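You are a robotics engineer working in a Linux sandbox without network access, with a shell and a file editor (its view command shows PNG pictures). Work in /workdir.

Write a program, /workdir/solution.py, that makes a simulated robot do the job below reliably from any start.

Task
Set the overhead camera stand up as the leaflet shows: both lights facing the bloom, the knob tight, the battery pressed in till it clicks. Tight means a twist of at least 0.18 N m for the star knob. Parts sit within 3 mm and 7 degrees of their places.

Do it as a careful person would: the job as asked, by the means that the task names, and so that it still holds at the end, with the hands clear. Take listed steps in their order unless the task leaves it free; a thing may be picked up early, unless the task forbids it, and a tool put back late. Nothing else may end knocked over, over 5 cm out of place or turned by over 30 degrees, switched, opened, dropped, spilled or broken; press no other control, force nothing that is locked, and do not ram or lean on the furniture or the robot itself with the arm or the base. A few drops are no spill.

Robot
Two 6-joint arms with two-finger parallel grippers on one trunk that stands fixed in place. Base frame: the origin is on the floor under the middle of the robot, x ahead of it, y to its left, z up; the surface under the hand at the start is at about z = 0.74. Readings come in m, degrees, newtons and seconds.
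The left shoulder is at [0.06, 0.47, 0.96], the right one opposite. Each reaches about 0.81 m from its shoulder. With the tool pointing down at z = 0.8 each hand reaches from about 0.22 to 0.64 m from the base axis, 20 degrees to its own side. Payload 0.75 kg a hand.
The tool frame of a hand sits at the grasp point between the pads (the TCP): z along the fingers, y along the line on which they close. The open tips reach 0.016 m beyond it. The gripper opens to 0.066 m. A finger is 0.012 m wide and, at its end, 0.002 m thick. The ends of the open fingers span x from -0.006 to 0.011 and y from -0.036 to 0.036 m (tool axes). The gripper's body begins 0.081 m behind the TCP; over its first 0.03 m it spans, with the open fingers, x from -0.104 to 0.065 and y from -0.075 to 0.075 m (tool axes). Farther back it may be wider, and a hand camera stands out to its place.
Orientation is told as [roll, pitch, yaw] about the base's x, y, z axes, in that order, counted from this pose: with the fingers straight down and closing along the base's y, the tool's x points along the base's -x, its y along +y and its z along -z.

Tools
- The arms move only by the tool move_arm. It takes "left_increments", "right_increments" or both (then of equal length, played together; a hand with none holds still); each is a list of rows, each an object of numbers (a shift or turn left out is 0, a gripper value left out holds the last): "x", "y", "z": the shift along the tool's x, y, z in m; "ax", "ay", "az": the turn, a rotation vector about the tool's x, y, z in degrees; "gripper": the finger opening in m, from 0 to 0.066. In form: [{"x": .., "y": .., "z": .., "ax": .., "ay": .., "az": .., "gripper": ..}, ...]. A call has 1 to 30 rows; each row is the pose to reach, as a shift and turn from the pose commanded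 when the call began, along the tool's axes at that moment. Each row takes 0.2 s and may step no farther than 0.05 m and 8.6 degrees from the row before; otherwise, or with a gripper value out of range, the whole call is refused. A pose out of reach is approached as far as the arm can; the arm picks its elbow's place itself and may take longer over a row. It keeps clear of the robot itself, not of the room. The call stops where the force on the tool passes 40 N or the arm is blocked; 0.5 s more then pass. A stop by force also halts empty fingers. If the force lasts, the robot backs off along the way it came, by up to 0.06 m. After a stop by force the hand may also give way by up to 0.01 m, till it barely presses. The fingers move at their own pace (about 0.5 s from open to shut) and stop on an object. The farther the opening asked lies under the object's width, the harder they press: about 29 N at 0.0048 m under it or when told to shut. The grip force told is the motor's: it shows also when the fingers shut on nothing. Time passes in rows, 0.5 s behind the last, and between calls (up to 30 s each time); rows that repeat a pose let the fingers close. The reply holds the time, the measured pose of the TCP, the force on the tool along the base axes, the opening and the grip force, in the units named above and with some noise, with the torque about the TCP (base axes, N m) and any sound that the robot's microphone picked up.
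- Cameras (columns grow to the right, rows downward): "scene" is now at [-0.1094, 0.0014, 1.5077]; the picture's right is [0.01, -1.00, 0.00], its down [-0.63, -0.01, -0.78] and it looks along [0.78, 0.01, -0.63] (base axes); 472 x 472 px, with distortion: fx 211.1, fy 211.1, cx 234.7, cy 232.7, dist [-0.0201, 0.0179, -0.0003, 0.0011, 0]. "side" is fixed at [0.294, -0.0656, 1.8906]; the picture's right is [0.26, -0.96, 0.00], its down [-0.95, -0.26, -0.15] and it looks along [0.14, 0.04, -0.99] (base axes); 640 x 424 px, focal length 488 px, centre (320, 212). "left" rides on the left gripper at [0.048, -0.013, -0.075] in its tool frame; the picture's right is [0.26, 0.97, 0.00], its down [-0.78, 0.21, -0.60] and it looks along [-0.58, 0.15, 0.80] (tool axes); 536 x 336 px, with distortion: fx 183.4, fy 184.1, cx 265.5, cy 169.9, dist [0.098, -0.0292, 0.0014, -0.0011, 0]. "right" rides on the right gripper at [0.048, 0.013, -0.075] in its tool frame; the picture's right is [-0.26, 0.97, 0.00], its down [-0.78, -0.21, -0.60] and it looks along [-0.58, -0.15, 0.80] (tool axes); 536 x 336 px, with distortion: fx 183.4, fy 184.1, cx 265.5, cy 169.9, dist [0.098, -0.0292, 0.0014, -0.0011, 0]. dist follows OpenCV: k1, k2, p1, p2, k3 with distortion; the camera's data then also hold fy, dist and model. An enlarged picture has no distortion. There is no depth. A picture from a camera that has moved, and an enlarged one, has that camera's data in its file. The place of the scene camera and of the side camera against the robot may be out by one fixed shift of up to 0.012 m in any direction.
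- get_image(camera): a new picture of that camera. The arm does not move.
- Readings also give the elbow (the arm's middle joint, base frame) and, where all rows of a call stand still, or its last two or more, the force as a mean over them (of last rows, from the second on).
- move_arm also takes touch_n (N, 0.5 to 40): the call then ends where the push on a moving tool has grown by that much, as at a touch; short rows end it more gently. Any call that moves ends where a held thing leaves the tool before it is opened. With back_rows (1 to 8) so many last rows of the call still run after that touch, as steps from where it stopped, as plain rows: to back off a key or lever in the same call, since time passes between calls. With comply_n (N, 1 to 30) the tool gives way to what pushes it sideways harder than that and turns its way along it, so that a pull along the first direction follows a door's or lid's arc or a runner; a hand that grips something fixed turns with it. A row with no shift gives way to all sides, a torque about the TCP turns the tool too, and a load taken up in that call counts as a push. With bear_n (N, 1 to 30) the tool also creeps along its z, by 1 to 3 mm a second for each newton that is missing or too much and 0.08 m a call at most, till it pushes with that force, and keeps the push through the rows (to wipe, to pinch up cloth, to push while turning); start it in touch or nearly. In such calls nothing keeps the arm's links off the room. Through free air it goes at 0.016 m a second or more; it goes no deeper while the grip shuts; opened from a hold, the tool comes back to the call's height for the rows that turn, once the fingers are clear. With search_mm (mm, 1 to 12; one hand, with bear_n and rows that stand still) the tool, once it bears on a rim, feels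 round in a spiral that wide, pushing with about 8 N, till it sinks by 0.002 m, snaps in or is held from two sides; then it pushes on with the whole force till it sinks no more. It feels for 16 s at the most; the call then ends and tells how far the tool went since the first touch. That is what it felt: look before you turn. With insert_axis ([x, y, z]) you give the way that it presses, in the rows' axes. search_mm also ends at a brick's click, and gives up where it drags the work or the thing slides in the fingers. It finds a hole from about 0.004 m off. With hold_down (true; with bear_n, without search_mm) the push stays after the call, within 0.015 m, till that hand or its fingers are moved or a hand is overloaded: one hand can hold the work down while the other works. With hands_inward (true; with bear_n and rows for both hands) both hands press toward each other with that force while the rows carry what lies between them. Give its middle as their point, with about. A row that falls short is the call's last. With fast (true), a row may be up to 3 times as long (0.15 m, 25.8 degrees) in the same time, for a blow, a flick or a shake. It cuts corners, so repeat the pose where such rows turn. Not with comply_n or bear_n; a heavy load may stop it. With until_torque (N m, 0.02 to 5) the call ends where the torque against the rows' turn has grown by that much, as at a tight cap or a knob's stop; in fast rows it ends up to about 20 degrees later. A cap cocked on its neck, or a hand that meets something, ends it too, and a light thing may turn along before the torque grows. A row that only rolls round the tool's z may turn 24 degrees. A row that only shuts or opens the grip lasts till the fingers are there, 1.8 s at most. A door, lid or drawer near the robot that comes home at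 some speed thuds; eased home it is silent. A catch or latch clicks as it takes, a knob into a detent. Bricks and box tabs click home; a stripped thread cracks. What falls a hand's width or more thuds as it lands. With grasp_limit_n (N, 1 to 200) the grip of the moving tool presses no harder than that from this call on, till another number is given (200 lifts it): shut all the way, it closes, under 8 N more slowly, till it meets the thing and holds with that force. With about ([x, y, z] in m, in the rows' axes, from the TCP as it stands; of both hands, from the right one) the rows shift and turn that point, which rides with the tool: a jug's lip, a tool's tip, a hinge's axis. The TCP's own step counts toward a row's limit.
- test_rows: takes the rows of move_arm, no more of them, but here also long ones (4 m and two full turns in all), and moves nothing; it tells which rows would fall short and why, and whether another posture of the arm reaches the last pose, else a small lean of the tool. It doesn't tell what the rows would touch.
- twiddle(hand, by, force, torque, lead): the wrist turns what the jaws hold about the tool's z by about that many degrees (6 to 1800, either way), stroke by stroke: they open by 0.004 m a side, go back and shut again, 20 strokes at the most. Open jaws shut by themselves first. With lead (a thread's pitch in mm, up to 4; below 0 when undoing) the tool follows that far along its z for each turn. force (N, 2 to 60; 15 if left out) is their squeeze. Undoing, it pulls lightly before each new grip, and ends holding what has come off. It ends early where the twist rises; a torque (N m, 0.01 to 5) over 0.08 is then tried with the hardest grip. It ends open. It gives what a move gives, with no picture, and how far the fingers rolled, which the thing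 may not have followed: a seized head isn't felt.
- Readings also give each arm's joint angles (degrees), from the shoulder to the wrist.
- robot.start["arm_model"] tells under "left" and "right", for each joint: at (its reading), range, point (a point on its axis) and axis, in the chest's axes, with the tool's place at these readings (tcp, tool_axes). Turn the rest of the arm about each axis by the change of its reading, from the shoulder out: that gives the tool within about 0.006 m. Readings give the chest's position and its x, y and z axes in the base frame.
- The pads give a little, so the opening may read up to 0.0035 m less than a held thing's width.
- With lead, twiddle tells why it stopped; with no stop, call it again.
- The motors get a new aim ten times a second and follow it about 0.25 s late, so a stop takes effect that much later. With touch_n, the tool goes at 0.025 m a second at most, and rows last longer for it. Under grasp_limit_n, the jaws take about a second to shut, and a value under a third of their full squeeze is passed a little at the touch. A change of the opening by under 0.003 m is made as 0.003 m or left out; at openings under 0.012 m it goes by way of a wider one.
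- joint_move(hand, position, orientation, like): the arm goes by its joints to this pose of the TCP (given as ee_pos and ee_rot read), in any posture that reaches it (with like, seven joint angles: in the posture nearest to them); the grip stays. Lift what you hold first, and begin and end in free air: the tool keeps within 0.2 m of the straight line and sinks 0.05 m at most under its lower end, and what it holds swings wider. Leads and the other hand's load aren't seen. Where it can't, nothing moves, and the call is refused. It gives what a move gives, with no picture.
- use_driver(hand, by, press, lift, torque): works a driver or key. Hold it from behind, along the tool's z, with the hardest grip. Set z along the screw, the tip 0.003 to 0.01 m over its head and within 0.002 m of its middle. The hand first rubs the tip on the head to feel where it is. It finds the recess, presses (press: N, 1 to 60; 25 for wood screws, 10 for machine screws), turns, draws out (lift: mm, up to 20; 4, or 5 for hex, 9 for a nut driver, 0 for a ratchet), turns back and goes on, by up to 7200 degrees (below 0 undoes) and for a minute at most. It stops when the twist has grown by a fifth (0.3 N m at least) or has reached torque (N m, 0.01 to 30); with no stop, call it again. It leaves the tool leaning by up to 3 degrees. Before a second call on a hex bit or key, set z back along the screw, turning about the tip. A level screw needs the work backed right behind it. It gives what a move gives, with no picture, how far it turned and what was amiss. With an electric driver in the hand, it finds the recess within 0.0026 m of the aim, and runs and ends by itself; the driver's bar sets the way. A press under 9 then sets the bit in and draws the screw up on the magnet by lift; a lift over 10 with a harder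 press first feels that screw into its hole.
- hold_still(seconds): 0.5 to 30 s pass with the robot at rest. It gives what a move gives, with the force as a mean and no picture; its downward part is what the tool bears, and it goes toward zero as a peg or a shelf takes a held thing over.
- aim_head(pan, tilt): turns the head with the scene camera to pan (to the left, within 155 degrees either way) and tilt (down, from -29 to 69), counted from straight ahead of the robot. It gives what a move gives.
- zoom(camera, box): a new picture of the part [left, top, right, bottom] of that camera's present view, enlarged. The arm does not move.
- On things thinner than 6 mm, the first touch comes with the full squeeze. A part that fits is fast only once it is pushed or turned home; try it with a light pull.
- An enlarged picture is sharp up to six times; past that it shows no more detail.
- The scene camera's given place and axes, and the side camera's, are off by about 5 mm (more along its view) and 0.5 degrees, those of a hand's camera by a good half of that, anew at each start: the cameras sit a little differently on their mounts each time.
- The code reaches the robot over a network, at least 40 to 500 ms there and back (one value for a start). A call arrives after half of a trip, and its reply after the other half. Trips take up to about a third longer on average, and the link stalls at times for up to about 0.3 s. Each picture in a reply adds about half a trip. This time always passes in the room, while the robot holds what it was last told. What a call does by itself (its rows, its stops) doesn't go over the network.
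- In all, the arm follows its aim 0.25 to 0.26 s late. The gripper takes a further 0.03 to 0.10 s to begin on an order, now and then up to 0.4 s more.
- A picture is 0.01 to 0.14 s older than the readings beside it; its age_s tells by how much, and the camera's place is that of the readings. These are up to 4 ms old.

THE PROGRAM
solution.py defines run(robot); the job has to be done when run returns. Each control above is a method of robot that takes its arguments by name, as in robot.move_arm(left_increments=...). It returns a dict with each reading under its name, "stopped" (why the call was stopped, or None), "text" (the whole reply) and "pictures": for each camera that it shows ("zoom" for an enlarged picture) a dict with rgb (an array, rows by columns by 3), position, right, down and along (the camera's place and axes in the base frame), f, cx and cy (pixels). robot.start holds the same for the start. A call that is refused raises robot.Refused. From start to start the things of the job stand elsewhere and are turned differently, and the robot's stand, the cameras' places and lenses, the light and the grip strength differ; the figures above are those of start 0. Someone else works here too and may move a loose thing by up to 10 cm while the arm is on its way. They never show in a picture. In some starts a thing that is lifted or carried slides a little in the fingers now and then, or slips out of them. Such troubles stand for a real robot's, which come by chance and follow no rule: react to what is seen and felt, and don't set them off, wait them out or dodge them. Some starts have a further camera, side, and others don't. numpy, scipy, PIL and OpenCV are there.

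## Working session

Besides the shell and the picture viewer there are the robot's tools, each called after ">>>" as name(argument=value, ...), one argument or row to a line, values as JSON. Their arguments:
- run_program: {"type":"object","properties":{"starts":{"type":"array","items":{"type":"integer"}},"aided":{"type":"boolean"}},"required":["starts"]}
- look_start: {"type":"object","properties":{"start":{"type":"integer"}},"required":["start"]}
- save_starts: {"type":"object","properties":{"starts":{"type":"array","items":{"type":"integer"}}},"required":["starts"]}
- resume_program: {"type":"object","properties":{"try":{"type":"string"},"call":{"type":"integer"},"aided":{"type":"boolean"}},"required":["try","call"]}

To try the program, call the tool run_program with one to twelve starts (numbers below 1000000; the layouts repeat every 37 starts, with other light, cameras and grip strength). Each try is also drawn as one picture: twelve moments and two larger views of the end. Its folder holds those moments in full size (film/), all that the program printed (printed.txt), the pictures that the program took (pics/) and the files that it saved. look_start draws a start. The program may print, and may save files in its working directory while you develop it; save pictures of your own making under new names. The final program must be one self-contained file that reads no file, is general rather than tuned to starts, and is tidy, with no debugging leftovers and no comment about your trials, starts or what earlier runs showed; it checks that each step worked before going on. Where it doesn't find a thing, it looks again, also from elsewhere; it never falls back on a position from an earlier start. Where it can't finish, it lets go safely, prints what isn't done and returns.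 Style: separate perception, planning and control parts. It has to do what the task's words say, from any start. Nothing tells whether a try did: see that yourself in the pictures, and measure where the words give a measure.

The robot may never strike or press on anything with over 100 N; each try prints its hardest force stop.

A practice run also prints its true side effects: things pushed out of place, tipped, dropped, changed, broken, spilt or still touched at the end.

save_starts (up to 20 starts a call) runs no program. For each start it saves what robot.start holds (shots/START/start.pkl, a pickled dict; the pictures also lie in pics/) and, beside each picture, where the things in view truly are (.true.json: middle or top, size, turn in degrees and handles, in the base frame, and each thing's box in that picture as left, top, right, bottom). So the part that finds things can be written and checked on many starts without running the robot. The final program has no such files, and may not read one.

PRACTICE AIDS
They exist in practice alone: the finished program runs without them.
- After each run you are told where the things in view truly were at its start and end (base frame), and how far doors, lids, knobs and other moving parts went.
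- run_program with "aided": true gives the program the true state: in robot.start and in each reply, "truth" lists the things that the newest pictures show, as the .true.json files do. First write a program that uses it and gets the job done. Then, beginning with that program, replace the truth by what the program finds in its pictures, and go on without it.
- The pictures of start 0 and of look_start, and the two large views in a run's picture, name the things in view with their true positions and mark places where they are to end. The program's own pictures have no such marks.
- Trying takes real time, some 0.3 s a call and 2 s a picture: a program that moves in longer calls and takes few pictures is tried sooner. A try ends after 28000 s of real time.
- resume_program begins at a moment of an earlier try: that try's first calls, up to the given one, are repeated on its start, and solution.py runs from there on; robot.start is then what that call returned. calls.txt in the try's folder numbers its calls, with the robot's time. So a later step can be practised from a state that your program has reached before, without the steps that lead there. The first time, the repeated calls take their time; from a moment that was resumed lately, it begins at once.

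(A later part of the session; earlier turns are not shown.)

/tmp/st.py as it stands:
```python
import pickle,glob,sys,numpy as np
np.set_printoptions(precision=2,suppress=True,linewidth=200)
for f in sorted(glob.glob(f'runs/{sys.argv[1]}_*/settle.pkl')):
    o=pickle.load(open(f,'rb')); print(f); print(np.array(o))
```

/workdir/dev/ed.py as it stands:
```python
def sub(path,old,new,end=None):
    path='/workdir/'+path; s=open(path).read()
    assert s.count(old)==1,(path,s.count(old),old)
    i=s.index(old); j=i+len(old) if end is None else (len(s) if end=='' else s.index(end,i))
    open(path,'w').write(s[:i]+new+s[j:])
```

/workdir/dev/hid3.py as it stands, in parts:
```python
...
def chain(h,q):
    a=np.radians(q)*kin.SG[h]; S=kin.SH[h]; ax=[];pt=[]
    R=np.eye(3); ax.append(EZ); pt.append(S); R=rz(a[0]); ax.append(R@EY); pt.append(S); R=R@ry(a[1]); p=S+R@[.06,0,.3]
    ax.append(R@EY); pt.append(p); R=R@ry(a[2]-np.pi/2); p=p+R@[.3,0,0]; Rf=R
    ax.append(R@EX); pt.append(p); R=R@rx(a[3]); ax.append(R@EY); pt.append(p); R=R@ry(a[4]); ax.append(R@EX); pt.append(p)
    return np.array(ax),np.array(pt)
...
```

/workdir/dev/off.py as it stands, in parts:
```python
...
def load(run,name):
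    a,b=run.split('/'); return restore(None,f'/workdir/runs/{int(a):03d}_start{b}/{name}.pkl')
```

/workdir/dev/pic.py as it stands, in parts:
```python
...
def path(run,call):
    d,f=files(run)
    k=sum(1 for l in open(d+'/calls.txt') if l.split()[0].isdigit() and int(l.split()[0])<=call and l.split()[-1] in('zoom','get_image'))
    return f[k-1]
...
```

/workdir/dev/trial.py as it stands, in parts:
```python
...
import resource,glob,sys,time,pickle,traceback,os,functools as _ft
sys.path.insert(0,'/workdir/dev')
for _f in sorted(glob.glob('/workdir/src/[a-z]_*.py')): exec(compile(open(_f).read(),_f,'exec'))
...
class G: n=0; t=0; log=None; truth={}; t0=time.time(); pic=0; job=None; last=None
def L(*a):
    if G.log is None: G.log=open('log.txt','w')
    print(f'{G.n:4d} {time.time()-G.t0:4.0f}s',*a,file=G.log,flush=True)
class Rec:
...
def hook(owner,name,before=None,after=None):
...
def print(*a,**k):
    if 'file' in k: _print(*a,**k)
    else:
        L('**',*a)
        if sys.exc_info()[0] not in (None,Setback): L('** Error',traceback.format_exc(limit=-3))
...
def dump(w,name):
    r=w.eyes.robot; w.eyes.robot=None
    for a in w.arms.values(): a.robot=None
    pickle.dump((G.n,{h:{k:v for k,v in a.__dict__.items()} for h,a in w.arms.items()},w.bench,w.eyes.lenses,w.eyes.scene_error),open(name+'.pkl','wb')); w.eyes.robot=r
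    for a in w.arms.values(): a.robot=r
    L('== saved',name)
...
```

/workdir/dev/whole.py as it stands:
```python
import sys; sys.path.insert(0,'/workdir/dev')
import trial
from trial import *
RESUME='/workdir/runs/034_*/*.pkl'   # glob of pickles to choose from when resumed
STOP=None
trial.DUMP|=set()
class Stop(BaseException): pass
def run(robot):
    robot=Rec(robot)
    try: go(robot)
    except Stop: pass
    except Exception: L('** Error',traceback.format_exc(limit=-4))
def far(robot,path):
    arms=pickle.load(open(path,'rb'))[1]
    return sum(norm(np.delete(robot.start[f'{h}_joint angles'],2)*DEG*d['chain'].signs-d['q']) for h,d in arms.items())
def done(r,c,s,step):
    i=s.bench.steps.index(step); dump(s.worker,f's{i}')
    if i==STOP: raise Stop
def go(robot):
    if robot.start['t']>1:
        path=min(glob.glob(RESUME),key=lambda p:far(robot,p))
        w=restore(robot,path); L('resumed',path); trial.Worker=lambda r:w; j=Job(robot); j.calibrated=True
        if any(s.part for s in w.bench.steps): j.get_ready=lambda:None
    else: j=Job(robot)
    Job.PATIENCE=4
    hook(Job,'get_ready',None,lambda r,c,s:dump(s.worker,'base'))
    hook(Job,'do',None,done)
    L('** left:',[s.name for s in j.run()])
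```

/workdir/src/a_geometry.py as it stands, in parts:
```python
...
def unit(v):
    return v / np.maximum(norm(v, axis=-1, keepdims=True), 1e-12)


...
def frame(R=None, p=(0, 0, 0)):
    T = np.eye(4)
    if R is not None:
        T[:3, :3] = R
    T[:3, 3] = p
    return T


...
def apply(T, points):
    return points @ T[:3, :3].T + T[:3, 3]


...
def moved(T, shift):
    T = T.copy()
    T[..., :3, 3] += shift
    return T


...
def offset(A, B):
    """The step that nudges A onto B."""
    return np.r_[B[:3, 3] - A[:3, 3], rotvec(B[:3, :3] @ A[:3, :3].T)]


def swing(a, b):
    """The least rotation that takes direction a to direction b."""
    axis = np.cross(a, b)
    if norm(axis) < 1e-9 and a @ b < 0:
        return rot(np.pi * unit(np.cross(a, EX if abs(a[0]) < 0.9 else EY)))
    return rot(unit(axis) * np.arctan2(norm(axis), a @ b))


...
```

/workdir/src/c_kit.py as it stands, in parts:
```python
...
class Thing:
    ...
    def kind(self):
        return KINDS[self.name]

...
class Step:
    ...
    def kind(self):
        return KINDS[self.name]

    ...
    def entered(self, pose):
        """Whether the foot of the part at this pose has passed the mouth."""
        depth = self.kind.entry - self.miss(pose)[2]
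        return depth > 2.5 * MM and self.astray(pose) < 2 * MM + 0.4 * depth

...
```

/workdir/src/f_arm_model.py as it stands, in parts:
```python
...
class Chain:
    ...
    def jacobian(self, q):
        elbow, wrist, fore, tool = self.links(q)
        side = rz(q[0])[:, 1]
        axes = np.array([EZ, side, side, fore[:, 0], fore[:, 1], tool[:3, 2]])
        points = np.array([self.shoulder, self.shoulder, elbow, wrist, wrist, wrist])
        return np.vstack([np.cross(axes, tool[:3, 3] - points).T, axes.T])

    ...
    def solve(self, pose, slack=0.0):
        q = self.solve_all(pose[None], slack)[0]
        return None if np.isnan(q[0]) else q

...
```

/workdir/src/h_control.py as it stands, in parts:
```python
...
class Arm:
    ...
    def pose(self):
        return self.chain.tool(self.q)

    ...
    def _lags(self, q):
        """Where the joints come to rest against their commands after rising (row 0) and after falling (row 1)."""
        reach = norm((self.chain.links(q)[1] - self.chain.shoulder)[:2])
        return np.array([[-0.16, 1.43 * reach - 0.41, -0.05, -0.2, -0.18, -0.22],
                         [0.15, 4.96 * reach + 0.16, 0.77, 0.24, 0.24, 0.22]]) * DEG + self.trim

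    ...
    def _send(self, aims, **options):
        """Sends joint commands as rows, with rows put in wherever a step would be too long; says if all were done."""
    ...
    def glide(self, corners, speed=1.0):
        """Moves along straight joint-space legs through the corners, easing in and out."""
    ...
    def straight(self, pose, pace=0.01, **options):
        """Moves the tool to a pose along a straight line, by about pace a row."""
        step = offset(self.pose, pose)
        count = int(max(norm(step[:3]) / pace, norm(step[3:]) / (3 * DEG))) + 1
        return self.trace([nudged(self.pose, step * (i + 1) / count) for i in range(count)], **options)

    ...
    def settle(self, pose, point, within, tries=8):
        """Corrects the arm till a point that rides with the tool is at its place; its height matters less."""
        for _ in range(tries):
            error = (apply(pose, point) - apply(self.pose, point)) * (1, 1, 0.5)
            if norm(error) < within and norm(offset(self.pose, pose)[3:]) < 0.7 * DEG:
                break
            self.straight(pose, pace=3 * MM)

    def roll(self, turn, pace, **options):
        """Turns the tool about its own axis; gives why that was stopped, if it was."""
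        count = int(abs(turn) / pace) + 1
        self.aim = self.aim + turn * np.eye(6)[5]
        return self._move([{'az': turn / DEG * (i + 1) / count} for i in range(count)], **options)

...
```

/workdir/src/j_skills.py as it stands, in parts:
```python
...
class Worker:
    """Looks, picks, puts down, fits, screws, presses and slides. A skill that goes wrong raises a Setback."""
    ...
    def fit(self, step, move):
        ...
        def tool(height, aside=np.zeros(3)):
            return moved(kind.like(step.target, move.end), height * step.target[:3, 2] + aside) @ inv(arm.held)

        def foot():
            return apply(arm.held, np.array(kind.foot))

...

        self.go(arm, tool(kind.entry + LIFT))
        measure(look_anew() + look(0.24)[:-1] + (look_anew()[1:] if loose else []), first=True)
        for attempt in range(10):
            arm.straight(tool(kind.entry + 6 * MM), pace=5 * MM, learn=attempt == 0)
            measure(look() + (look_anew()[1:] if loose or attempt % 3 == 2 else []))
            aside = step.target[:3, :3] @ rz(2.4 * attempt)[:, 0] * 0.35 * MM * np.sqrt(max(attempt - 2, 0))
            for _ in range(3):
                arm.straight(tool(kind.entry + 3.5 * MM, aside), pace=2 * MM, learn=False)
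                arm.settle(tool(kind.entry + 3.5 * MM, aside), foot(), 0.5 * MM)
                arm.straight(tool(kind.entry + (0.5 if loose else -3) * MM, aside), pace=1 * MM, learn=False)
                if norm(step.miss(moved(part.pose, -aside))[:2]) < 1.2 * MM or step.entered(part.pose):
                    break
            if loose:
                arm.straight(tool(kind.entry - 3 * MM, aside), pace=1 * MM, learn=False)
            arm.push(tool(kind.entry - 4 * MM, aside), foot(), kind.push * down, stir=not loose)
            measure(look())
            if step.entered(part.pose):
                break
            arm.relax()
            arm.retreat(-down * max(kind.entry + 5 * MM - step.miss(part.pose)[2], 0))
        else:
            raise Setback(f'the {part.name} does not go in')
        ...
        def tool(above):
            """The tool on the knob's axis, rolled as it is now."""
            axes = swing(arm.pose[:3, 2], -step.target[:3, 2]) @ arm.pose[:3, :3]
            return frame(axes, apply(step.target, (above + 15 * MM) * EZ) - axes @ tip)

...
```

```bash
cd /workdir; cat > /tmp/e.py <<'EOF'
import sys; sys.path.insert(0,'/workdir/dev')
from ed import sub
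sub('src/h_control.py','''    def roll(self, turn, pace, **options):
''','''    def _arc(self, point, goal):
        """For a point that rides with the tool and is lowered by the shoulder alone: how far aside each joint takes it (a column
        each) and how far aside the goal lies (the last column), and the same downward, in radians of the shoulder."""
        J = self.chain.jacobian(self.q)
        ways = np.c_[J[:3] + np.cross(J[3:].T, self.pose[:3, :3] @ point).T, goal - apply(self.pose, point)]
        down = ways[2] / ways[2, 1]
        return (ways - np.outer(ways[:, 1], down))[:2], down

    def thread(self, point, mouth):
        """Lowers a point that rides with the tool just past a mouth, and gives by how much it missed. Each joint that moves adds
        scatter, so two joints do the aiming, with a run-up from above, and then the shoulder alone does the lowering."""
        lags, bias = self._lags(self.q), np.zeros(6)
        aim = self.q - lags.mean(0)
        for _ in range(9):
            aside, down = self._arc(point, mouth)
            if norm(aside[:, 6]) < 0.45 * MM:
                break
            pair, turns = [3, 4] if abs(np.linalg.det(aside[:, 3:5])) > 0.008 else [0, 2], np.zeros(6)
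            turns[pair] = np.linalg.solve(aside[:, pair], aside[:, 6])
            turns *= np.abs(turns) * norm(aside[:, :6], axis=0) > 0.2 * MM
            if (height := down[6] - down[:6] @ turns) < 0.25 * DEG:
                turns[1] = height - 0.6 * DEG
            wanted, rising, used = self.q + turns, down[:6] > 0, turns != 0
            aim = np.where(used, wanted - np.where(rising, *lags) - bias, aim)
            run_up = used * np.where(rising, 1, -1) * (lags[1] - lags[0] + 0.8 * DEG)
            self._send([aim - run_up] * 2 + [aim] * 2)
            bias += 0.35 * used * (self.q - wanted)
        aim[1] = self.q[1] - lags[0, 1]
        dip = self._arc(point, mouth - 2 * MM * EZ)[1][6] * np.eye(6)[1]
        self._send([aim + dip * share for share in (0, 0.25, 0.5, 0.75, 1, 1)])
        return norm(self._arc(point, mouth)[0][:, 6])

    def roll(self, turn, pace, **options):
''')
sub('src/j_skills.py','''                arm.straight(tool(kind.entry + 3.5 * MM, aside), pace=2 * MM, learn=False)
''','''                arm.settle(tool(kind.entry + 6 * MM, aside), foot(), 1.5 * MM, 3)
                if arm.thread(foot(), step.mouth + aside) < 1.3 * MM or step.entered(part.pose):
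                    break
                arm.straight(tool(kind.entry + 7 * MM, aside), pace=3 * MM, learn=False)
''',end='''            if loose:
                arm.straight(tool(kind.entry - 3''')
EOF
python3 /tmp/e.py; sed -n '/for attempt in range(10)/,/does not go in/p' src/j_skills.py
cat > dev/t_settle.py <<'EOF'
import sys; sys.path.insert(0,'/workdir/dev')
import trial
from trial import *
def run(robot):
    robot=Rec(robot); w=Worker(robot); a=w.arms['left']; b=w.arms['right']; b.glide([b.rest]); R=np.random.default_rng(1); out=[]
    tip=np.array([0,0,.04])
    for k in range(14):
        while True:
            ax=swing(-EZ,unit(-EZ+np.r_[R.normal(0,.6,2)+(.2,-.2),0]))@rz(R.uniform(-2,1))@DOWNWARD
            P=frame(ax,[R.uniform(.33,.42),R.uniform(-.03,.08),.93]); q=a.chain.solve(P)
            if q is not None and a.chain.solve(moved(P,.04*EZ)) is not None: break
        goal=apply(P,tip)
        a.glide([a.chain.solve(moved(P,.03*EZ))]); a.straight(moved(P,.006*EZ),pace=.005); n=G.n; a.settle(moved(P,.006*EZ),tip,.0015,3); m=G.n
        s,d=a._arc(tip,goal); e=a.thread(tip,goal)
        out.append((np.arccos(-P[2,2])/DEG,np.linalg.det(s[:,3:5])*100,m-n,G.n-m,norm(s[:,6])*1e3,e*1e3,(apply(a.pose,tip)-goal)[2]*1e3,norm(offset(P,a.pose)[3:])/DEG))
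    pickle.dump(out,open('settle.pkl','wb'))
EOF
cp dev/t_settle.py solution.py
```

```text
        for attempt in range(10):
            arm.straight(tool(kind.entry + 6 * MM), pace=5 * MM, learn=attempt == 0)
            measure(look() + (look_anew()[1:] if loose or attempt % 3 == 2 else []))
            aside = step.target[:3, :3] @ rz(2.4 * attempt)[:, 0] * 0.35 * MM * np.sqrt(max(attempt - 2, 0))
            for _ in range(3):
                arm.settle(tool(kind.entry + 6 * MM, aside), foot(), 1.5 * MM, 3)
                if arm.thread(foot(), step.mouth + aside) < 1.3 * MM or step.entered(part.pose):
                    break
                arm.straight(tool(kind.entry + 7 * MM, aside), pace=3 * MM, learn=False)
            if loose:
                arm.straight(tool(kind.entry - 3 * MM, aside), pace=1 * MM, learn=False)
            arm.push(tool(kind.entry - 4 * MM, aside), foot(), kind.push * down, stir=not loose)
            measure(look())
            if step.entered(part.pose):
                break
            arm.relax()
            arm.retreat(-down * max(kind.entry + 5 * MM - step.miss(part.pose)[2], 0))
        else:
            raise Setback(f'the {part.name} does not go in')
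```

>>> run_program(
  starts=[7,15],
  aided=true,
)

```text
start 7: the program ran to its end; ended at 235 s after 120 calls; force stops 0; side effects: none; picture: runs/038_start7/film.png
truly, at the start (base frame, m): camera stand base middle [0.452, 0.024, 0.762], turned -83.0 degrees; turntable plinth middle [0.363, 0.284, 0.768], turned -85.0 degrees; sample bloom middle [0.356, 0.369, 0.769], turned -85.0 degrees; mini panel light middle [0.379, -0.451, 0.748], turned -5.0 degrees; mini panel light middle [0.503, -0.456, 0.748], turned -35.0 degrees; square column middle [0.54, 0.333, 0.845], turned -85.0 degrees; boom arm middle [0.425, 0.479, 0.772], turned -67.0 degrees; counterweight middle [0.617, 0.306, 0.759], turned -56.0 degrees; cube camera middle [0.437, -0.224, 0.767], turned -79.0 degrees; microphone middle [0.319, -0.373, 0.75], turned 2.0 degrees; star knob middle [0.59, 0.393, 0.771], turned -75.0 degrees; camera battery middle [0.496, -0.36, 0.765], turned 109.0 degrees; camera gear board middle [0.511, -0.265, 0.753], turned -79.0 degrees
truly, at the end (base frame, m): camera stand base middle [0.452, 0.024, 0.762], turned -83.0 degrees; turntable plinth middle [0.363, 0.284, 0.768], turned -85.0 degrees; sample bloom middle [0.356, 0.369, 0.769], turned -85.0 degrees; mini panel light middle [0.379, -0.451, 0.748], turned -5.0 degrees; mini panel light middle [0.503, -0.456, 0.748], turned -35.0 degrees; square column middle [0.54, 0.333, 0.845], turned -85.0 degrees; boom arm middle [0.425, 0.479, 0.772], turned -67.0 degrees; counterweight middle [0.617, 0.306, 0.759], turned -56.0 degrees; cube camera middle [0.437, -0.224, 0.767], turned -79.0 degrees; microphone middle [0.319, -0.373, 0.75], turned 2.0 degrees; star knob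 middle [0.59, 0.393, 0.771], turned -75.0 degrees; camera battery middle [0.496, -0.36, 0.765], turned 109.0 degrees; camera gear board middle [0.511, -0.265, 0.753], turned -79.0 degrees; stand parts board middle [0.457, 0.367, 0.764], turned -85.0 degrees

start 15: the program ran to its end; ended at 212 s after 121 calls; force stops 0; side effects: none; picture: runs/038_start15/film.png
truly, at the start (base frame, m): camera stand base middle [0.443, 0.092, 0.762], turned 155.0 degrees; turntable plinth middle [0.305, 0.315, 0.768], turned -90.0 degrees; sample bloom middle [0.305, 0.4, 0.769], turned -90.0 degrees; mini panel light middle [0.488, -0.143, 0.791], turned -84.0 degrees; mini panel light middle [0.466, -0.388, 0.748], turned 0.0 degrees; square column middle [0.485, 0.35, 0.845], turned -90.0 degrees; boom arm middle [0.402, 0.47, 0.772], turned -90.0 degrees; counterweight middle [0.38, 0.315, 0.768], turned -90.0 degrees; cube camera middle [0.317, -0.396, 0.763], turned -139.0 degrees; microphone middle [0.47, -0.347, 0.751], turned -64.0 degrees; star knob middle [0.535, 0.284, 0.771], turned -110.0 degrees; camera battery middle [0.348, -0.136, 0.765], turned -116.0 degrees; camera gear board middle [0.424, -0.21, 0.753], turned -84.0 degrees; stand parts board middle [0.405, 0.39, 0.764], turned -90.0 degrees
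truly, at the end (base frame, m): camera stand base middle [0.443, 0.092, 0.762], turned 155.0 degrees; turntable plinth middle [0.305, 0.315, 0.768], turned -90.0 degrees; sample bloom middle [0.305, 0.4, 0.769], turned -90.0 degrees; mini panel light middle [0.488, -0.143, 0.791], turned -84.0 degrees; mini panel light middle [0.466, -0.388, 0.748], turned 0.0 degrees; square column middle [0.485, 0.35, 0.845], turned -90.0 degrees; boom arm middle [0.402, 0.47, 0.772], turned -90.0 degrees; counterweight middle [0.38, 0.315, 0.768], turned -90.0 degrees; cube camera middle [0.317, -0.396, 0.763], turned -139.0 degrees; microphone middle [0.47, -0.347, 0.751], turned -64.0 degrees; star knob middle [0.535, 0.284, 0.771], turned -110.0 degrees; camera battery middle [0.348, -0.136, 0.765], turned -116.0 degrees; camera gear board middle [0.424, -0.21, 0.753], turned -84.0 degrees; stand parts board middle [0.405, 0.39, 0.764], turned -90.0 degrees
```

```bash
cd /workdir; python3 /tmp/st.py 038; cat runs/038_start7/printed.txt | tail
```

```text
runs/038_start15/settle.pkl
[[35.03  2.67  0.    2.    1.94  1.41 -3.98  0.98]
 [30.39  3.9   0.    2.    0.47  1.46 -3.62  1.1 ]
 [22.73  3.94  0.   10.    0.94  1.13 -1.15  1.02]
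 [44.48  4.25  1.    2.    0.74  0.8  -1.56  0.91]
 [31.82  4.87  1.    5.    1.06  1.75 -4.12  1.27]
 [44.22  1.6   0.    4.    1.15  0.4  -1.59  0.92]
 [11.35  4.91  2.    9.    1.61  1.56 -1.32  0.97]
 [36.31  4.1   0.   10.    0.45  0.84 -2.53  0.91]
 [ 9.53  5.32  0.   10.    0.86  1.52 -3.28  1.02]
 [29.98  2.83  0.   10.    0.85  0.4  -1.6   0.71]
 [26.    5.23  1.    3.    0.98  1.61 -3.93  0.67]
 [15.3   5.6   2.    3.    0.69  0.79 -2.68  0.64]
 [37.21  4.48  0.    7.    0.68  1.09 -1.92  0.62]
 [30.15  5.04  0.    6.    0.66  0.7  -0.78  0.49]]
runs/038_start7/settle.pkl
[[35.03  2.7   0.    2.    1.35  0.86 -1.43  0.99]
 [30.39  3.92  2.    2.    1.05  1.45 -0.57  0.65]
 [22.73  3.9   1.   10.    1.12  1.05  0.69  0.18]
 [44.48  4.26  0.    3.    1.46  1.61 -5.69  1.28]
 [31.82  4.87  3.   10.    0.89  1.21 -0.87  1.26]
 [44.22  1.62  0.   10.    1.3   1.19 -1.35  2.02]
 [11.35  4.91  0.    4.    0.72  0.14 -2.7   0.82]
 [36.31  4.08  1.   10.    1.34  0.15 -2.71  0.67]
 [ 9.53  5.32  1.    2.    1.24  1.58 -1.38  0.78]
 [29.98  2.84  2.    1.    0.44  0.86  0.56  0.49]
 [26.    5.25  3.    8.    1.62  1.78 -3.9   0.37]
 [15.3   5.59  1.    2.    1.42  2.15 -5.71  0.84]
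 [37.21  4.48  3.    3.    0.95  2.16 -3.12  0.66]
 [30.15  5.05  3.    2.    1.14  0.41 -4.09  0.77]]
```

```bash
cd /workdir; cat > dev/t_settle.py <<'EOF'
import sys; sys.path.insert(0,'/workdir/dev')
import trial
from trial import *
def run(robot):
    robot=Rec(robot); w=Worker(robot); a=w.arms['left']; b=w.arms['right']; b.glide([b.rest]); R=np.random.default_rng(1); out=[]
    tip=np.array([0,0,.04]); rec=[]
    hook(Arm,'_send',lambda s,aims,**k:(s.q.copy(),s.aim.copy(),apply(s.pose,tip)),lambda r,c,s,aims,**k:rec.append(np.r_[(s.aim-c[1])/DEG,(s.q-c[0])/DEG,(s.q-s.aim)/DEG,(apply(s.pose,tip)-c[2])*1e3]))
    for k in range(4):
        while True:
            ax=swing(-EZ,unit(-EZ+np.r_[R.normal(0,.6,2)+(.2,-.2),0]))@rz(R.uniform(-2,1))@DOWNWARD
            P=frame(ax,[R.uniform(.33,.42),R.uniform(-.03,.08),.93]); q=a.chain.solve(P)
            if q is not None and a.chain.solve(moved(P,.04*EZ)) is not None: break
        goal=apply(P,tip)
        a.glide([a.chain.solve(moved(P,.03*EZ))]); rec.clear(); a.straight(moved(P,.006*EZ),pace=.005); n=G.n; a.settle(moved(P,.006*EZ),tip,.0015,3); m=G.n
        s,d=a._arc(tip,goal); e=a.thread(tip,goal); a._send([a.aim]*3); a._send([a.aim]*3)
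        out.append((a.q/DEG,np.array(rec)))
    pickle.dump(out,open('settle.pkl','wb'))
EOF
cp dev/t_settle.py solution.py;  cat > /tmp/st.py <<'EOF'
import pickle,glob,sys,numpy as np
np.set_printoptions(precision=2,suppress=True,linewidth=200)
for f in sorted(glob.glob(f'runs/{sys.argv[1]}_*/settle.pkl')):
    for q,r in pickle.load(open(f,'rb')):
        print(q.round())
        for x in r: print(' | '.join(' '.join(f'{v:5.2f}' if abs(v)>.005 else '    .' for v in x[i:i+(5 if i<18 else 3)]) for i in (0,6,12,18)))
EOF
```

```text
(no output)
```

>>> run_program(
  starts=[15],
  aided=true,
)

```text
start 15: the program ran to its end; ended at 77 s after 48 calls; force stops 0; side effects: none; picture: runs/039_start15/film.png
truly, at the start (base frame, m): camera stand base middle [0.443, 0.092, 0.762], turned 155.0 degrees; turntable plinth middle [0.305, 0.315, 0.768], turned -90.0 degrees; sample bloom middle [0.305, 0.4, 0.769], turned -90.0 degrees; mini panel light middle [0.488, -0.143, 0.791], turned -84.0 degrees; mini panel light middle [0.466, -0.388, 0.748], turned 0.0 degrees; square column middle [0.485, 0.35, 0.845], turned -90.0 degrees; boom arm middle [0.402, 0.47, 0.772], turned -90.0 degrees; counterweight middle [0.38, 0.315, 0.768], turned -90.0 degrees; cube camera middle [0.317, -0.396, 0.763], turned -139.0 degrees; microphone middle [0.47, -0.347, 0.751], turned -64.0 degrees; star knob middle [0.535, 0.284, 0.771], turned -110.0 degrees; camera battery middle [0.348, -0.136, 0.765], turned -116.0 degrees; camera gear board middle [0.424, -0.21, 0.753], turned -84.0 degrees; stand parts board middle [0.405, 0.39, 0.764], turned -90.0 degrees
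truly, at the end (base frame, m): camera stand base middle [0.443, 0.092, 0.762], turned 155.0 degrees; turntable plinth middle [0.305, 0.315, 0.768], turned -90.0 degrees; sample bloom middle [0.305, 0.4, 0.769], turned -90.0 degrees; mini panel light middle [0.488, -0.143, 0.791], turned -84.0 degrees; mini panel light middle [0.466, -0.388, 0.748], turned 0.0 degrees; square column middle [0.485, 0.35, 0.845], turned -90.0 degrees; boom arm middle [0.402, 0.47, 0.772], turned -90.0 degrees; counterweight middle [0.38, 0.315, 0.768], turned -90.0 degrees; cube camera middle [0.317, -0.396, 0.763], turned -139.0 degrees; microphone middle [0.47, -0.347, 0.751], turned -64.0 degrees; star knob middle [0.535, 0.284, 0.771], turned -110.0 degrees; camera battery middle [0.348, -0.136, 0.765], turned -116.0 degrees; camera gear board middle [0.424, -0.21, 0.753], turned -84.0 degrees; stand parts board middle [0.405, 0.39, 0.764], turned -90.0 degrees
```

```bash
cd /workdir; python3 /tmp/st.py 039
```

```text
[-59.  29.  81.  11.  37. -22.]
-0.02  1.36  3.27  1.05 -3.95 | -0.07  1.37  2.43  1.15 -3.78 |  0.14  0.37 -0.28 -0.48  0.72 |  0.21 -0.07 -23.36
 0.14 -1.07 -0.53 -0.53  0.72 | -0.01  0.02  0.16  0.24 -0.21 | -0.01  1.46  0.41  0.29 -0.22 |  0.28  0.21 -0.77
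    .     .     .     . -0.20 |  0.01 -0.03  0.03 -0.55 -0.36 |     .  1.42  0.44 -0.26 -0.38 | -0.73 -1.60  0.70
    .     .     .  0.04  0.02 | -0.02  0.01 -0.09  0.30  0.68 | -0.02  1.44  0.35     .  0.29 | -0.11  2.09 -0.91
    .     .     .  0.13 -0.07 |  0.03 -0.04  0.12  0.12 -0.68 |  0.01  1.40  0.47 -0.01 -0.32 |  1.07 -1.41  1.14
    .  1.85     .     .     . |     .  0.68 -0.09 -0.23  0.38 |  0.01  0.23  0.38 -0.24  0.06 | -1.14  1.17 -7.60
    .     .     .     .     . |     .  0.01  0.01     . -0.03 |  0.01  0.25  0.40 -0.23  0.03 |     .     . -0.20
    .     .     .     .     . |     .  0.01  0.01     . -0.03 |  0.01  0.26  0.41 -0.23  0.01 |     .     . -0.20
[-67.  29.  79.  28.  55. -33.]
-0.04  3.48  3.45  1.13 -4.21 | -0.22  1.07  2.45  1.20 -3.20 |  0.09  0.19 -0.06 -0.32  0.54 | -1.55 -1.00 -21.05
 0.10 -1.23 -0.41 -0.27  0.68 | -0.03  0.07  0.16 -0.07  0.14 | -0.03  1.49  0.51 -0.12     . | -0.90  1.20 -1.99
    .     .     .  0.29 -0.29 |     . -0.05  0.05  0.72 -0.47 | -0.03  1.44  0.56  0.31 -0.18 |  2.30 -1.13  1.77
    .     .     . -0.04 -0.07 |  0.01  0.01 -0.10 -0.44  0.28 | -0.02  1.45  0.46 -0.08  0.16 | -1.12  0.39 -0.44
    .     .     .  0.01 -0.02 | -0.01  0.03 -0.05  0.05 -0.32 | -0.03  1.48  0.41 -0.04 -0.14 |  0.36 -1.52  0.47
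    .     .     .  0.04  0.09 |  0.01 -0.02 -0.02 -0.15  0.10 | -0.02  1.46  0.39 -0.23 -0.13 | -0.37  0.23 -0.05
    .     .     .  0.06     . | -0.01 -0.04  0.02  0.50  0.14 | -0.03  1.42  0.40  0.21  0.01 |  1.34  0.94  0.91
    .     .     . -0.06  0.02 |     . -0.04  0.02 -0.32 -0.49 | -0.03  1.38  0.42 -0.04 -0.50 | -0.71 -2.19  0.31
    .     .     .  0.03  0.12 |  0.01 -0.01 -0.14 -0.01  0.52 | -0.02  1.37  0.28 -0.08 -0.10 |  0.09  1.47  0.44
    .  2.17     .     .     . |     .  1.06 -0.06 -0.10  0.11 | -0.02  0.26  0.22 -0.19     . | -0.70  1.12 -10.28
    .     .     .     .     . |  0.01     .  0.08  0.02 -0.06 | -0.01  0.26  0.31 -0.17 -0.06 |     .  0.20 -0.40
    .     .     .     .     . | -0.01 -0.02  0.11  0.02 -0.07 | -0.02  0.24  0.42 -0.15 -0.13 | -0.20  0.20 -0.40
[-46.  24.  85.  -7.  50. -11.]
    .  3.52  2.71 -0.36 -3.79 |  0.02  0.90  2.86 -0.30 -3.63 | -0.15  0.07  0.04  0.22  0.35 | -1.01  1.58 -21.73
-0.15 -1.29 -0.34  0.51  0.32 |     . -0.02  0.09  0.02 -0.16 | -0.01  1.34  0.47 -0.27 -0.13 |  0.15 -0.03 -0.18
    .     .     . -0.04 -0.19 |  0.01  0.01 -0.07 -0.02  0.15 |     .  1.35  0.40 -0.26  0.21 | -0.15  0.13  0.18
    .     .     . -0.05 -0.07 |  0.04  0.04 -0.05  0.30 -0.28 |  0.05  1.39  0.35  0.09     . |  1.96  0.10  0.26
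    .     .     . -0.26     . | -0.05 -0.08  0.13 -0.22 -0.04 | -0.01  1.31  0.48  0.13 -0.04 | -1.19 -0.49  0.01
    .     .     .  0.03 -0.14 |  0.02  0.03 -0.13 -0.25 -0.41 |  0.01  1.34  0.35 -0.15 -0.30 |  1.25 -2.01  1.35
    .     .     .  0.01  0.27 | -0.01 -0.03  0.04 -0.01  0.49 |     .  1.31  0.39 -0.17 -0.08 | -1.65  1.31 -0.73
    .     .     .  0.04 -0.08 |  0.01  0.02 -0.08  0.02 -0.37 |  0.02  1.33  0.31 -0.18 -0.37 |  1.52 -1.07  0.91
    .     .     .     .  0.19 |  0.01 -0.01 -0.03  0.17  0.11 |  0.03  1.32  0.28 -0.01 -0.45 |  0.23  0.59  0.07
    .     .     . -0.03  0.13 |  0.01 -0.01  0.08  0.14  0.18 |  0.04  1.30  0.36  0.16 -0.39 | -0.47  1.16 -0.77
    .  2.17     .     .     . | -0.02  1.04  0.01     .  0.31 |  0.01  0.18  0.37  0.16 -0.08 | -1.93  1.51 -10.45
    .     .     .     .     . |  0.01  0.07 -0.07 -0.03  0.09 |  0.02  0.24  0.31  0.13  0.01 | -0.06  0.03 -0.32
    .     .     .     .     . |  0.01     .  0.03 -0.01 -0.03 |  0.03  0.25  0.34  0.13 -0.02 |     .  0.10 -0.20
[-40.  45.  57. -37. 103.  26.]
    .  1.05  3.61  1.19 -3.68 |  0.08  0.95  2.99  0.80 -3.25 | -0.08  0.10  0.14  0.15  0.03 |  1.00  0.69 -25.11
-0.32  0.07 -0.81 -0.74  0.72 | -0.07  0.36 -0.25 -0.43  0.41 |  0.18  0.40  0.70  0.46 -0.28 | -1.75 -0.74 -0.29
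 0.18 -1.25  0.30  0.44 -0.64 | -0.01 -0.02 -0.09 -0.08 -0.44 | -0.01  1.63  0.31 -0.06 -0.07 |  1.21 -1.78 -0.01
    .     .     .     .  0.16 |  0.02 -0.05  0.03  0.22  0.64 |  0.01  1.57  0.34  0.16  0.41 | -1.20  2.60  0.77
    .     .     . -0.04 -0.12 | -0.04 -0.04  0.20 -0.07 -0.49 | -0.03  1.53  0.53  0.14  0.03 |  0.33 -1.31 -0.96
    .  2.03     .     .     . |  0.03  0.77 -0.17  0.10     . |     .  0.27  0.36  0.24  0.03 |  0.30  0.43 -5.79
    .     .     .     .     . | -0.01  0.03 -0.03     .  0.01 | -0.01  0.30  0.33  0.23  0.03 |     . -0.10 -0.10
    .     .     .     .     . |     .  0.04 -0.05     .     . | -0.01  0.34  0.28  0.23  0.04 |  0.10 -0.10 -0.10
```

```bash
cd /workdir; cat > /tmp/e.py <<'EOF'
import sys; sys.path.insert(0,'/workdir/dev')
from ed import sub
sub('src/h_control.py','''        for _ in range(9):
''','''        for tries_left in range(6, -1, -1):
            aside, down = self._arc(point, mouth)
            pair, turns = [3, 4] if abs(np.linalg.det(aside[:, 3:5])) > 0.008 else [0, 2], np.zeros(6)
            turns[pair] = np.linalg.solve(aside[:, pair], aside[:, 6])
            aim[3:5] = (self.q + turns - lags.mean(0))[3:5]
            if norm(aside[:, 6]) < 0.5 * MM or not tries_left:
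                break
            turns *= np.abs(turns) * norm(aside[:, :6], axis=0) > 0.25 * MM
''',end='''            if (height :=''')
EOF
python3 /tmp/e.py
cat > dev/t_settle.py <<'EOF'
import sys; sys.path.insert(0,'/workdir/dev')
import trial
from trial import *
def run(robot):
    robot=Rec(robot); w=Worker(robot); a=w.arms['left']; b=w.arms['right']; b.glide([b.rest]); R=np.random.default_rng(1); out=[]
    tip=np.array([0,0,.04]); rec=[]
    hook(Arm,'_send',lambda s,aims,**k:(s.q.copy(),s.aim.copy(),apply(s.pose,tip)),lambda r,c,s,aims,**k:rec.append(np.r_[(s.q-c[0])[2:5]/DEG,(c[0]-s.aim)[3:5]/DEG,(s.q-s.aim)[3:5]/DEG]))
    for k in range(16):
        while True:
            ax=swing(-EZ,unit(-EZ+np.r_[R.normal(0,.6,2)+(.2,-.2),0]))@rz(R.uniform(-2,1))@DOWNWARD
            P=frame(ax,[R.uniform(.33,.42),R.uniform(-.03,.08),.93]); q=a.chain.solve(P)
            if q is not None and a.chain.solve(moved(P,.04*EZ)) is not None: break
        goal=apply(P,tip)
        a.glide([a.chain.solve(moved(P,.03*EZ))]); a.straight(moved(P,.006*EZ),pace=.005); n=G.n; a.settle(moved(P,.006*EZ),tip,.0015,3); m=G.n
        s,d=a._arc(tip,goal); e=a.thread(tip,goal)
        out.append((m-n,G.n-m,norm(s[:,6])*1e3,e*1e3,(apply(a.pose,tip)-goal)[2]*1e3,*rec[-1]))
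    pickle.dump(out,open('settle.pkl','wb'))
EOF
cp dev/t_settle.py solution.py; cat > /tmp/st.py <<'EOF'
import pickle,glob,sys,numpy as np
np.set_printoptions(precision=2,suppress=True,linewidth=200)
for f in sorted(glob.glob(f'runs/{sys.argv[1]}_*/settle.pkl')):
    o=np.array(pickle.load(open(f,'rb'))); print(f); print(o); print(np.abs(o).mean(0))
EOF
```

```text
(no output)
```

>>> run_program(
  starts=[7,15],
  aided=true,
)

```text
start 7: the program ran to its end; ended at 220 s after 105 calls; force stops 0; side effects: none; picture: runs/040_start7/film.png
truly, at the start (base frame, m): camera stand base middle [0.452, 0.024, 0.762], turned -83.0 degrees; turntable plinth middle [0.363, 0.284, 0.768], turned -85.0 degrees; sample bloom middle [0.356, 0.369, 0.769], turned -85.0 degrees; mini panel light middle [0.379, -0.451, 0.748], turned -5.0 degrees; mini panel light middle [0.503, -0.456, 0.748], turned -35.0 degrees; square column middle [0.54, 0.333, 0.845], turned -85.0 degrees; boom arm middle [0.425, 0.479, 0.772], turned -67.0 degrees; counterweight middle [0.617, 0.306, 0.759], turned -56.0 degrees; cube camera middle [0.437, -0.224, 0.767], turned -79.0 degrees; microphone middle [0.319, -0.373, 0.75], turned 2.0 degrees; star knob middle [0.59, 0.393, 0.771], turned -75.0 degrees; camera battery middle [0.496, -0.36, 0.765], turned 109.0 degrees; camera gear board middle [0.511, -0.265, 0.753], turned -79.0 degrees
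truly, at the end (base frame, m): camera stand base middle [0.452, 0.024, 0.762], turned -83.0 degrees; turntable plinth middle [0.363, 0.284, 0.768], turned -85.0 degrees; sample bloom middle [0.356, 0.369, 0.769], turned -85.0 degrees; mini panel light middle [0.379, -0.451, 0.748], turned -5.0 degrees; mini panel light middle [0.503, -0.456, 0.748], turned -35.0 degrees; square column middle [0.54, 0.333, 0.845], turned -85.0 degrees; boom arm middle [0.425, 0.479, 0.772], turned -67.0 degrees; counterweight middle [0.617, 0.306, 0.759], turned -56.0 degrees; cube camera middle [0.437, -0.224, 0.767], turned -79.0 degrees; microphone middle [0.319, -0.373, 0.75], turned 2.0 degrees; star knob middle [0.59, 0.393, 0.771], turned -75.0 degrees; camera battery middle [0.496, -0.36, 0.765], turned 109.0 degrees; camera gear board middle [0.511, -0.265, 0.753], turned -79.0 degrees; stand parts board middle [0.457, 0.367, 0.764], turned -85.0 degrees

start 15: the program ran to its end; ended at 200 s after 106 calls; force stops 0; side effects: none; picture: runs/040_start15/film.png
truly, at the start (base frame, m): camera stand base middle [0.443, 0.092, 0.762], turned 155.0 degrees; turntable plinth middle [0.305, 0.315, 0.768], turned -90.0 degrees; sample bloom middle [0.305, 0.4, 0.769], turned -90.0 degrees; mini panel light middle [0.488, -0.143, 0.791], turned -84.0 degrees; mini panel light middle [0.466, -0.388, 0.748], turned 0.0 degrees; square column middle [0.485, 0.35, 0.845], turned -90.0 degrees; boom arm middle [0.402, 0.47, 0.772], turned -90.0 degrees; counterweight middle [0.38, 0.315, 0.768], turned -90.0 degrees; cube camera middle [0.317, -0.396, 0.763], turned -139.0 degrees; microphone middle [0.47, -0.347, 0.751], turned -64.0 degrees;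 star knob middle [0.535, 0.284, 0.771], turned -110.0 degrees; camera battery middle [0.348, -0.136, 0.765], turned -116.0 degrees; camera gear board middle [0.424, -0.21, 0.753], turned -84.0 degrees; stand parts board middle [0.405, 0.39, 0.764], turned -90.0 degrees
truly, at the end (base frame, m): camera stand base middle [0.443, 0.092, 0.762], turned 155.0 degrees; turntable plinth middle [0.305, 0.315, 0.768], turned -90.0 degrees; sample bloom middle [0.305, 0.4, 0.769], turned -90.0 degrees; mini panel light middle [0.488, -0.143, 0.791], turned -84.0 degrees; mini panel light middle [0.466, -0.388, 0.748], turned 0.0 degrees; square column middle [0.485, 0.35, 0.845], turned -90.0 degrees; boom arm middle [0.402, 0.47, 0.772], turned -90.0 degrees; counterweight middle [0.38, 0.315, 0.768], turned -90.0 degrees; cube camera middle [0.317, -0.396, 0.763], turned -139.0 degrees; microphone middle [0.47, -0.347, 0.751], turned -64.0 degrees; star knob middle [0.535, 0.284, 0.771], turned -110.0 degrees; camera battery middle [0.348, -0.136, 0.765], turned -116.0 degrees; camera gear board middle [0.424, -0.21, 0.753], turned -84.0 degrees; camera stand leaflet middle [0.746, -0.223, 0.873], turned -86.0 degrees; stand parts board middle [0.405, 0.39, 0.764], turned -90.0 degrees
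```

```bash
cd /workdir; python3 /tmp/st.py 040
```

```text
runs/040_start15/settle.pkl
[[ 0.    7.    0.75  0.27 -0.58 -0.01  0.04 -0.15 -0.12  0.23 -0.08  0.07]
 [ 1.    6.    0.9   0.78 -2.49 -0.03  0.04 -0.04 -0.17  0.15 -0.13  0.11]
 [ 0.    4.    0.91  0.32 -0.45  0.08  0.26 -0.22 -0.09  0.22  0.17 -0.  ]
 [ 2.    2.    0.72  0.53 -2.02 -0.15  0.13  0.08  0.11 -0.1   0.24 -0.02]
 [ 0.    5.    1.05  1.09 -3.5   0.36 -0.21 -0.25 -0.05  0.09 -0.25 -0.17]
 [ 0.    5.    1.37  0.36 -1.13  0.01 -0.51 -0.08  0.6   0.12  0.09  0.04]
 [ 0.    7.    0.97  0.98 -1.88  0.03 -0.29 -0.02  0.39  0.04  0.11  0.01]
 [ 0.    1.    0.42  1.18 -2.79  0.05 -0.23 -0.05  0.02  0.2  -0.21  0.15]
 [ 0.    4.    1.28  0.39 -2.87 -0.03 -0.08 -0.18  0.05  0.41 -0.03  0.23]
 [ 0.    3.    1.99  1.45 -0.14 -0.1   0.25 -0.29 -0.15  0.48  0.11  0.19]
 [ 1.    6.    1.36  0.85 -2.17 -0.01 -0.09 -0.17 -0.12  0.38 -0.21  0.21]
 [ 0.    2.    0.65  0.28 -3.06  0.13 -0.07 -0.03  0.05  0.12 -0.02  0.1 ]
 [ 1.    6.    1.43  0.98 -1.92 -0.08 -0.15 -0.03 -0.04  0.02 -0.19 -0.01]
 [ 0.    3.    0.98  0.38 -0.52  0.24  0.09 -0.17 -0.26  0.12 -0.18 -0.05]
 [ 0.    4.    1.81  0.16 -0.82  0.03 -0.03 -0.16  0.03  0.25 -0.    0.09]
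 [ 0.    1.    0.48  1.03 -2.99  0.1  -0.1  -0.19 -0.18  0.23 -0.28  0.03]]
[0.31 4.12 1.07 0.69 1.83 0.09 0.16 0.13 0.15 0.2  0.14 0.09]
runs/040_start7/settle.pkl
[[ 0.    7.    1.36  0.29 -1.91  0.16  0.04 -0.09  0.15  0.01  0.19 -0.08]
 [ 0.    2.    0.58  1.47 -1.82 -0.06 -0.14  0.06  0.01  0.02 -0.13  0.08]
 [ 1.    1.    0.27  0.82 -0.9   0.06 -0.05  0.19  0.02 -0.13 -0.03  0.06]
 [ 1.    3.    0.94  2.19 -0.08 -0.56 -0.02 -0.12  0.28 -0.02  0.26 -0.14]
 [ 2.    1.    0.35  0.61  0.13  0.18 -0.24 -0.01 -0.01 -0.05 -0.25 -0.06]
 [ 2.    2.    0.99  0.91 -2.02  0.03  0.72  0.05  0.03 -0.03  0.75  0.03]
 [ 0.    7.    0.54  0.38 -0.27 -0.01 -0.11 -0.12 -0.03  0.18 -0.14  0.07]
 [ 0.    3.    0.96  0.73 -1.57  0.1  -0.28 -0.05  0.01  0.04 -0.27 -0.01]
 [ 1.    1.    0.27  0.72 -2.67  0.18 -0.08 -0.06  0.06 -0.06 -0.02 -0.12]
 [ 0.    5.    1.53  0.6  -2.45 -0.08  0.02  0.14 -0.1   0.12 -0.08  0.26]
 [ 0.    4.    1.18  1.17 -1.6  -0.48 -0.04  0.19 -0.31 -0.04 -0.35  0.15]
 [ 3.    1.    0.18  0.77 -4.46 -0.41  0.12  0.2  -0.08 -0.11  0.04  0.09]
 [ 0.    7.    0.84  0.7  -3.86 -0.16 -0.23  0.35 -0.14 -0.32 -0.37  0.03]
 [ 0.    7.    0.77  0.98 -0.53  0.2  -0.09 -0.55 -0.19  0.48 -0.28 -0.07]
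 [ 0.    7.    1.73  1.   -5.96 -0.02  0.48  0.54 -0.4  -0.3   0.08  0.24]
 [ 0.    2.    1.67  0.89 -5.94 -0.06  0.07  0.27 -0.12 -0.01 -0.05  0.26]]
[0.62 3.75 0.89 0.89 2.26 0.17 0.17 0.19 0.12 0.12 0.21 0.11]
```

```bash
cd /workdir; sed -i "s#runs/034_\*/\*.pkl#runs/041_*/*.pkl#" dev/whole.py; cp dev/whole.py solution.py; cat >> dev/trial.py <<'EOF'
hook(Arm,'thread',lambda *a:G.n,lambda r,c,s,p,m:L('   thread',G.n-c,f'miss {r*1e3:.1f} z {(apply(s.pose,p)-m)[2]*1e3:.1f}'))
EOF
```

```text
(no output)
```

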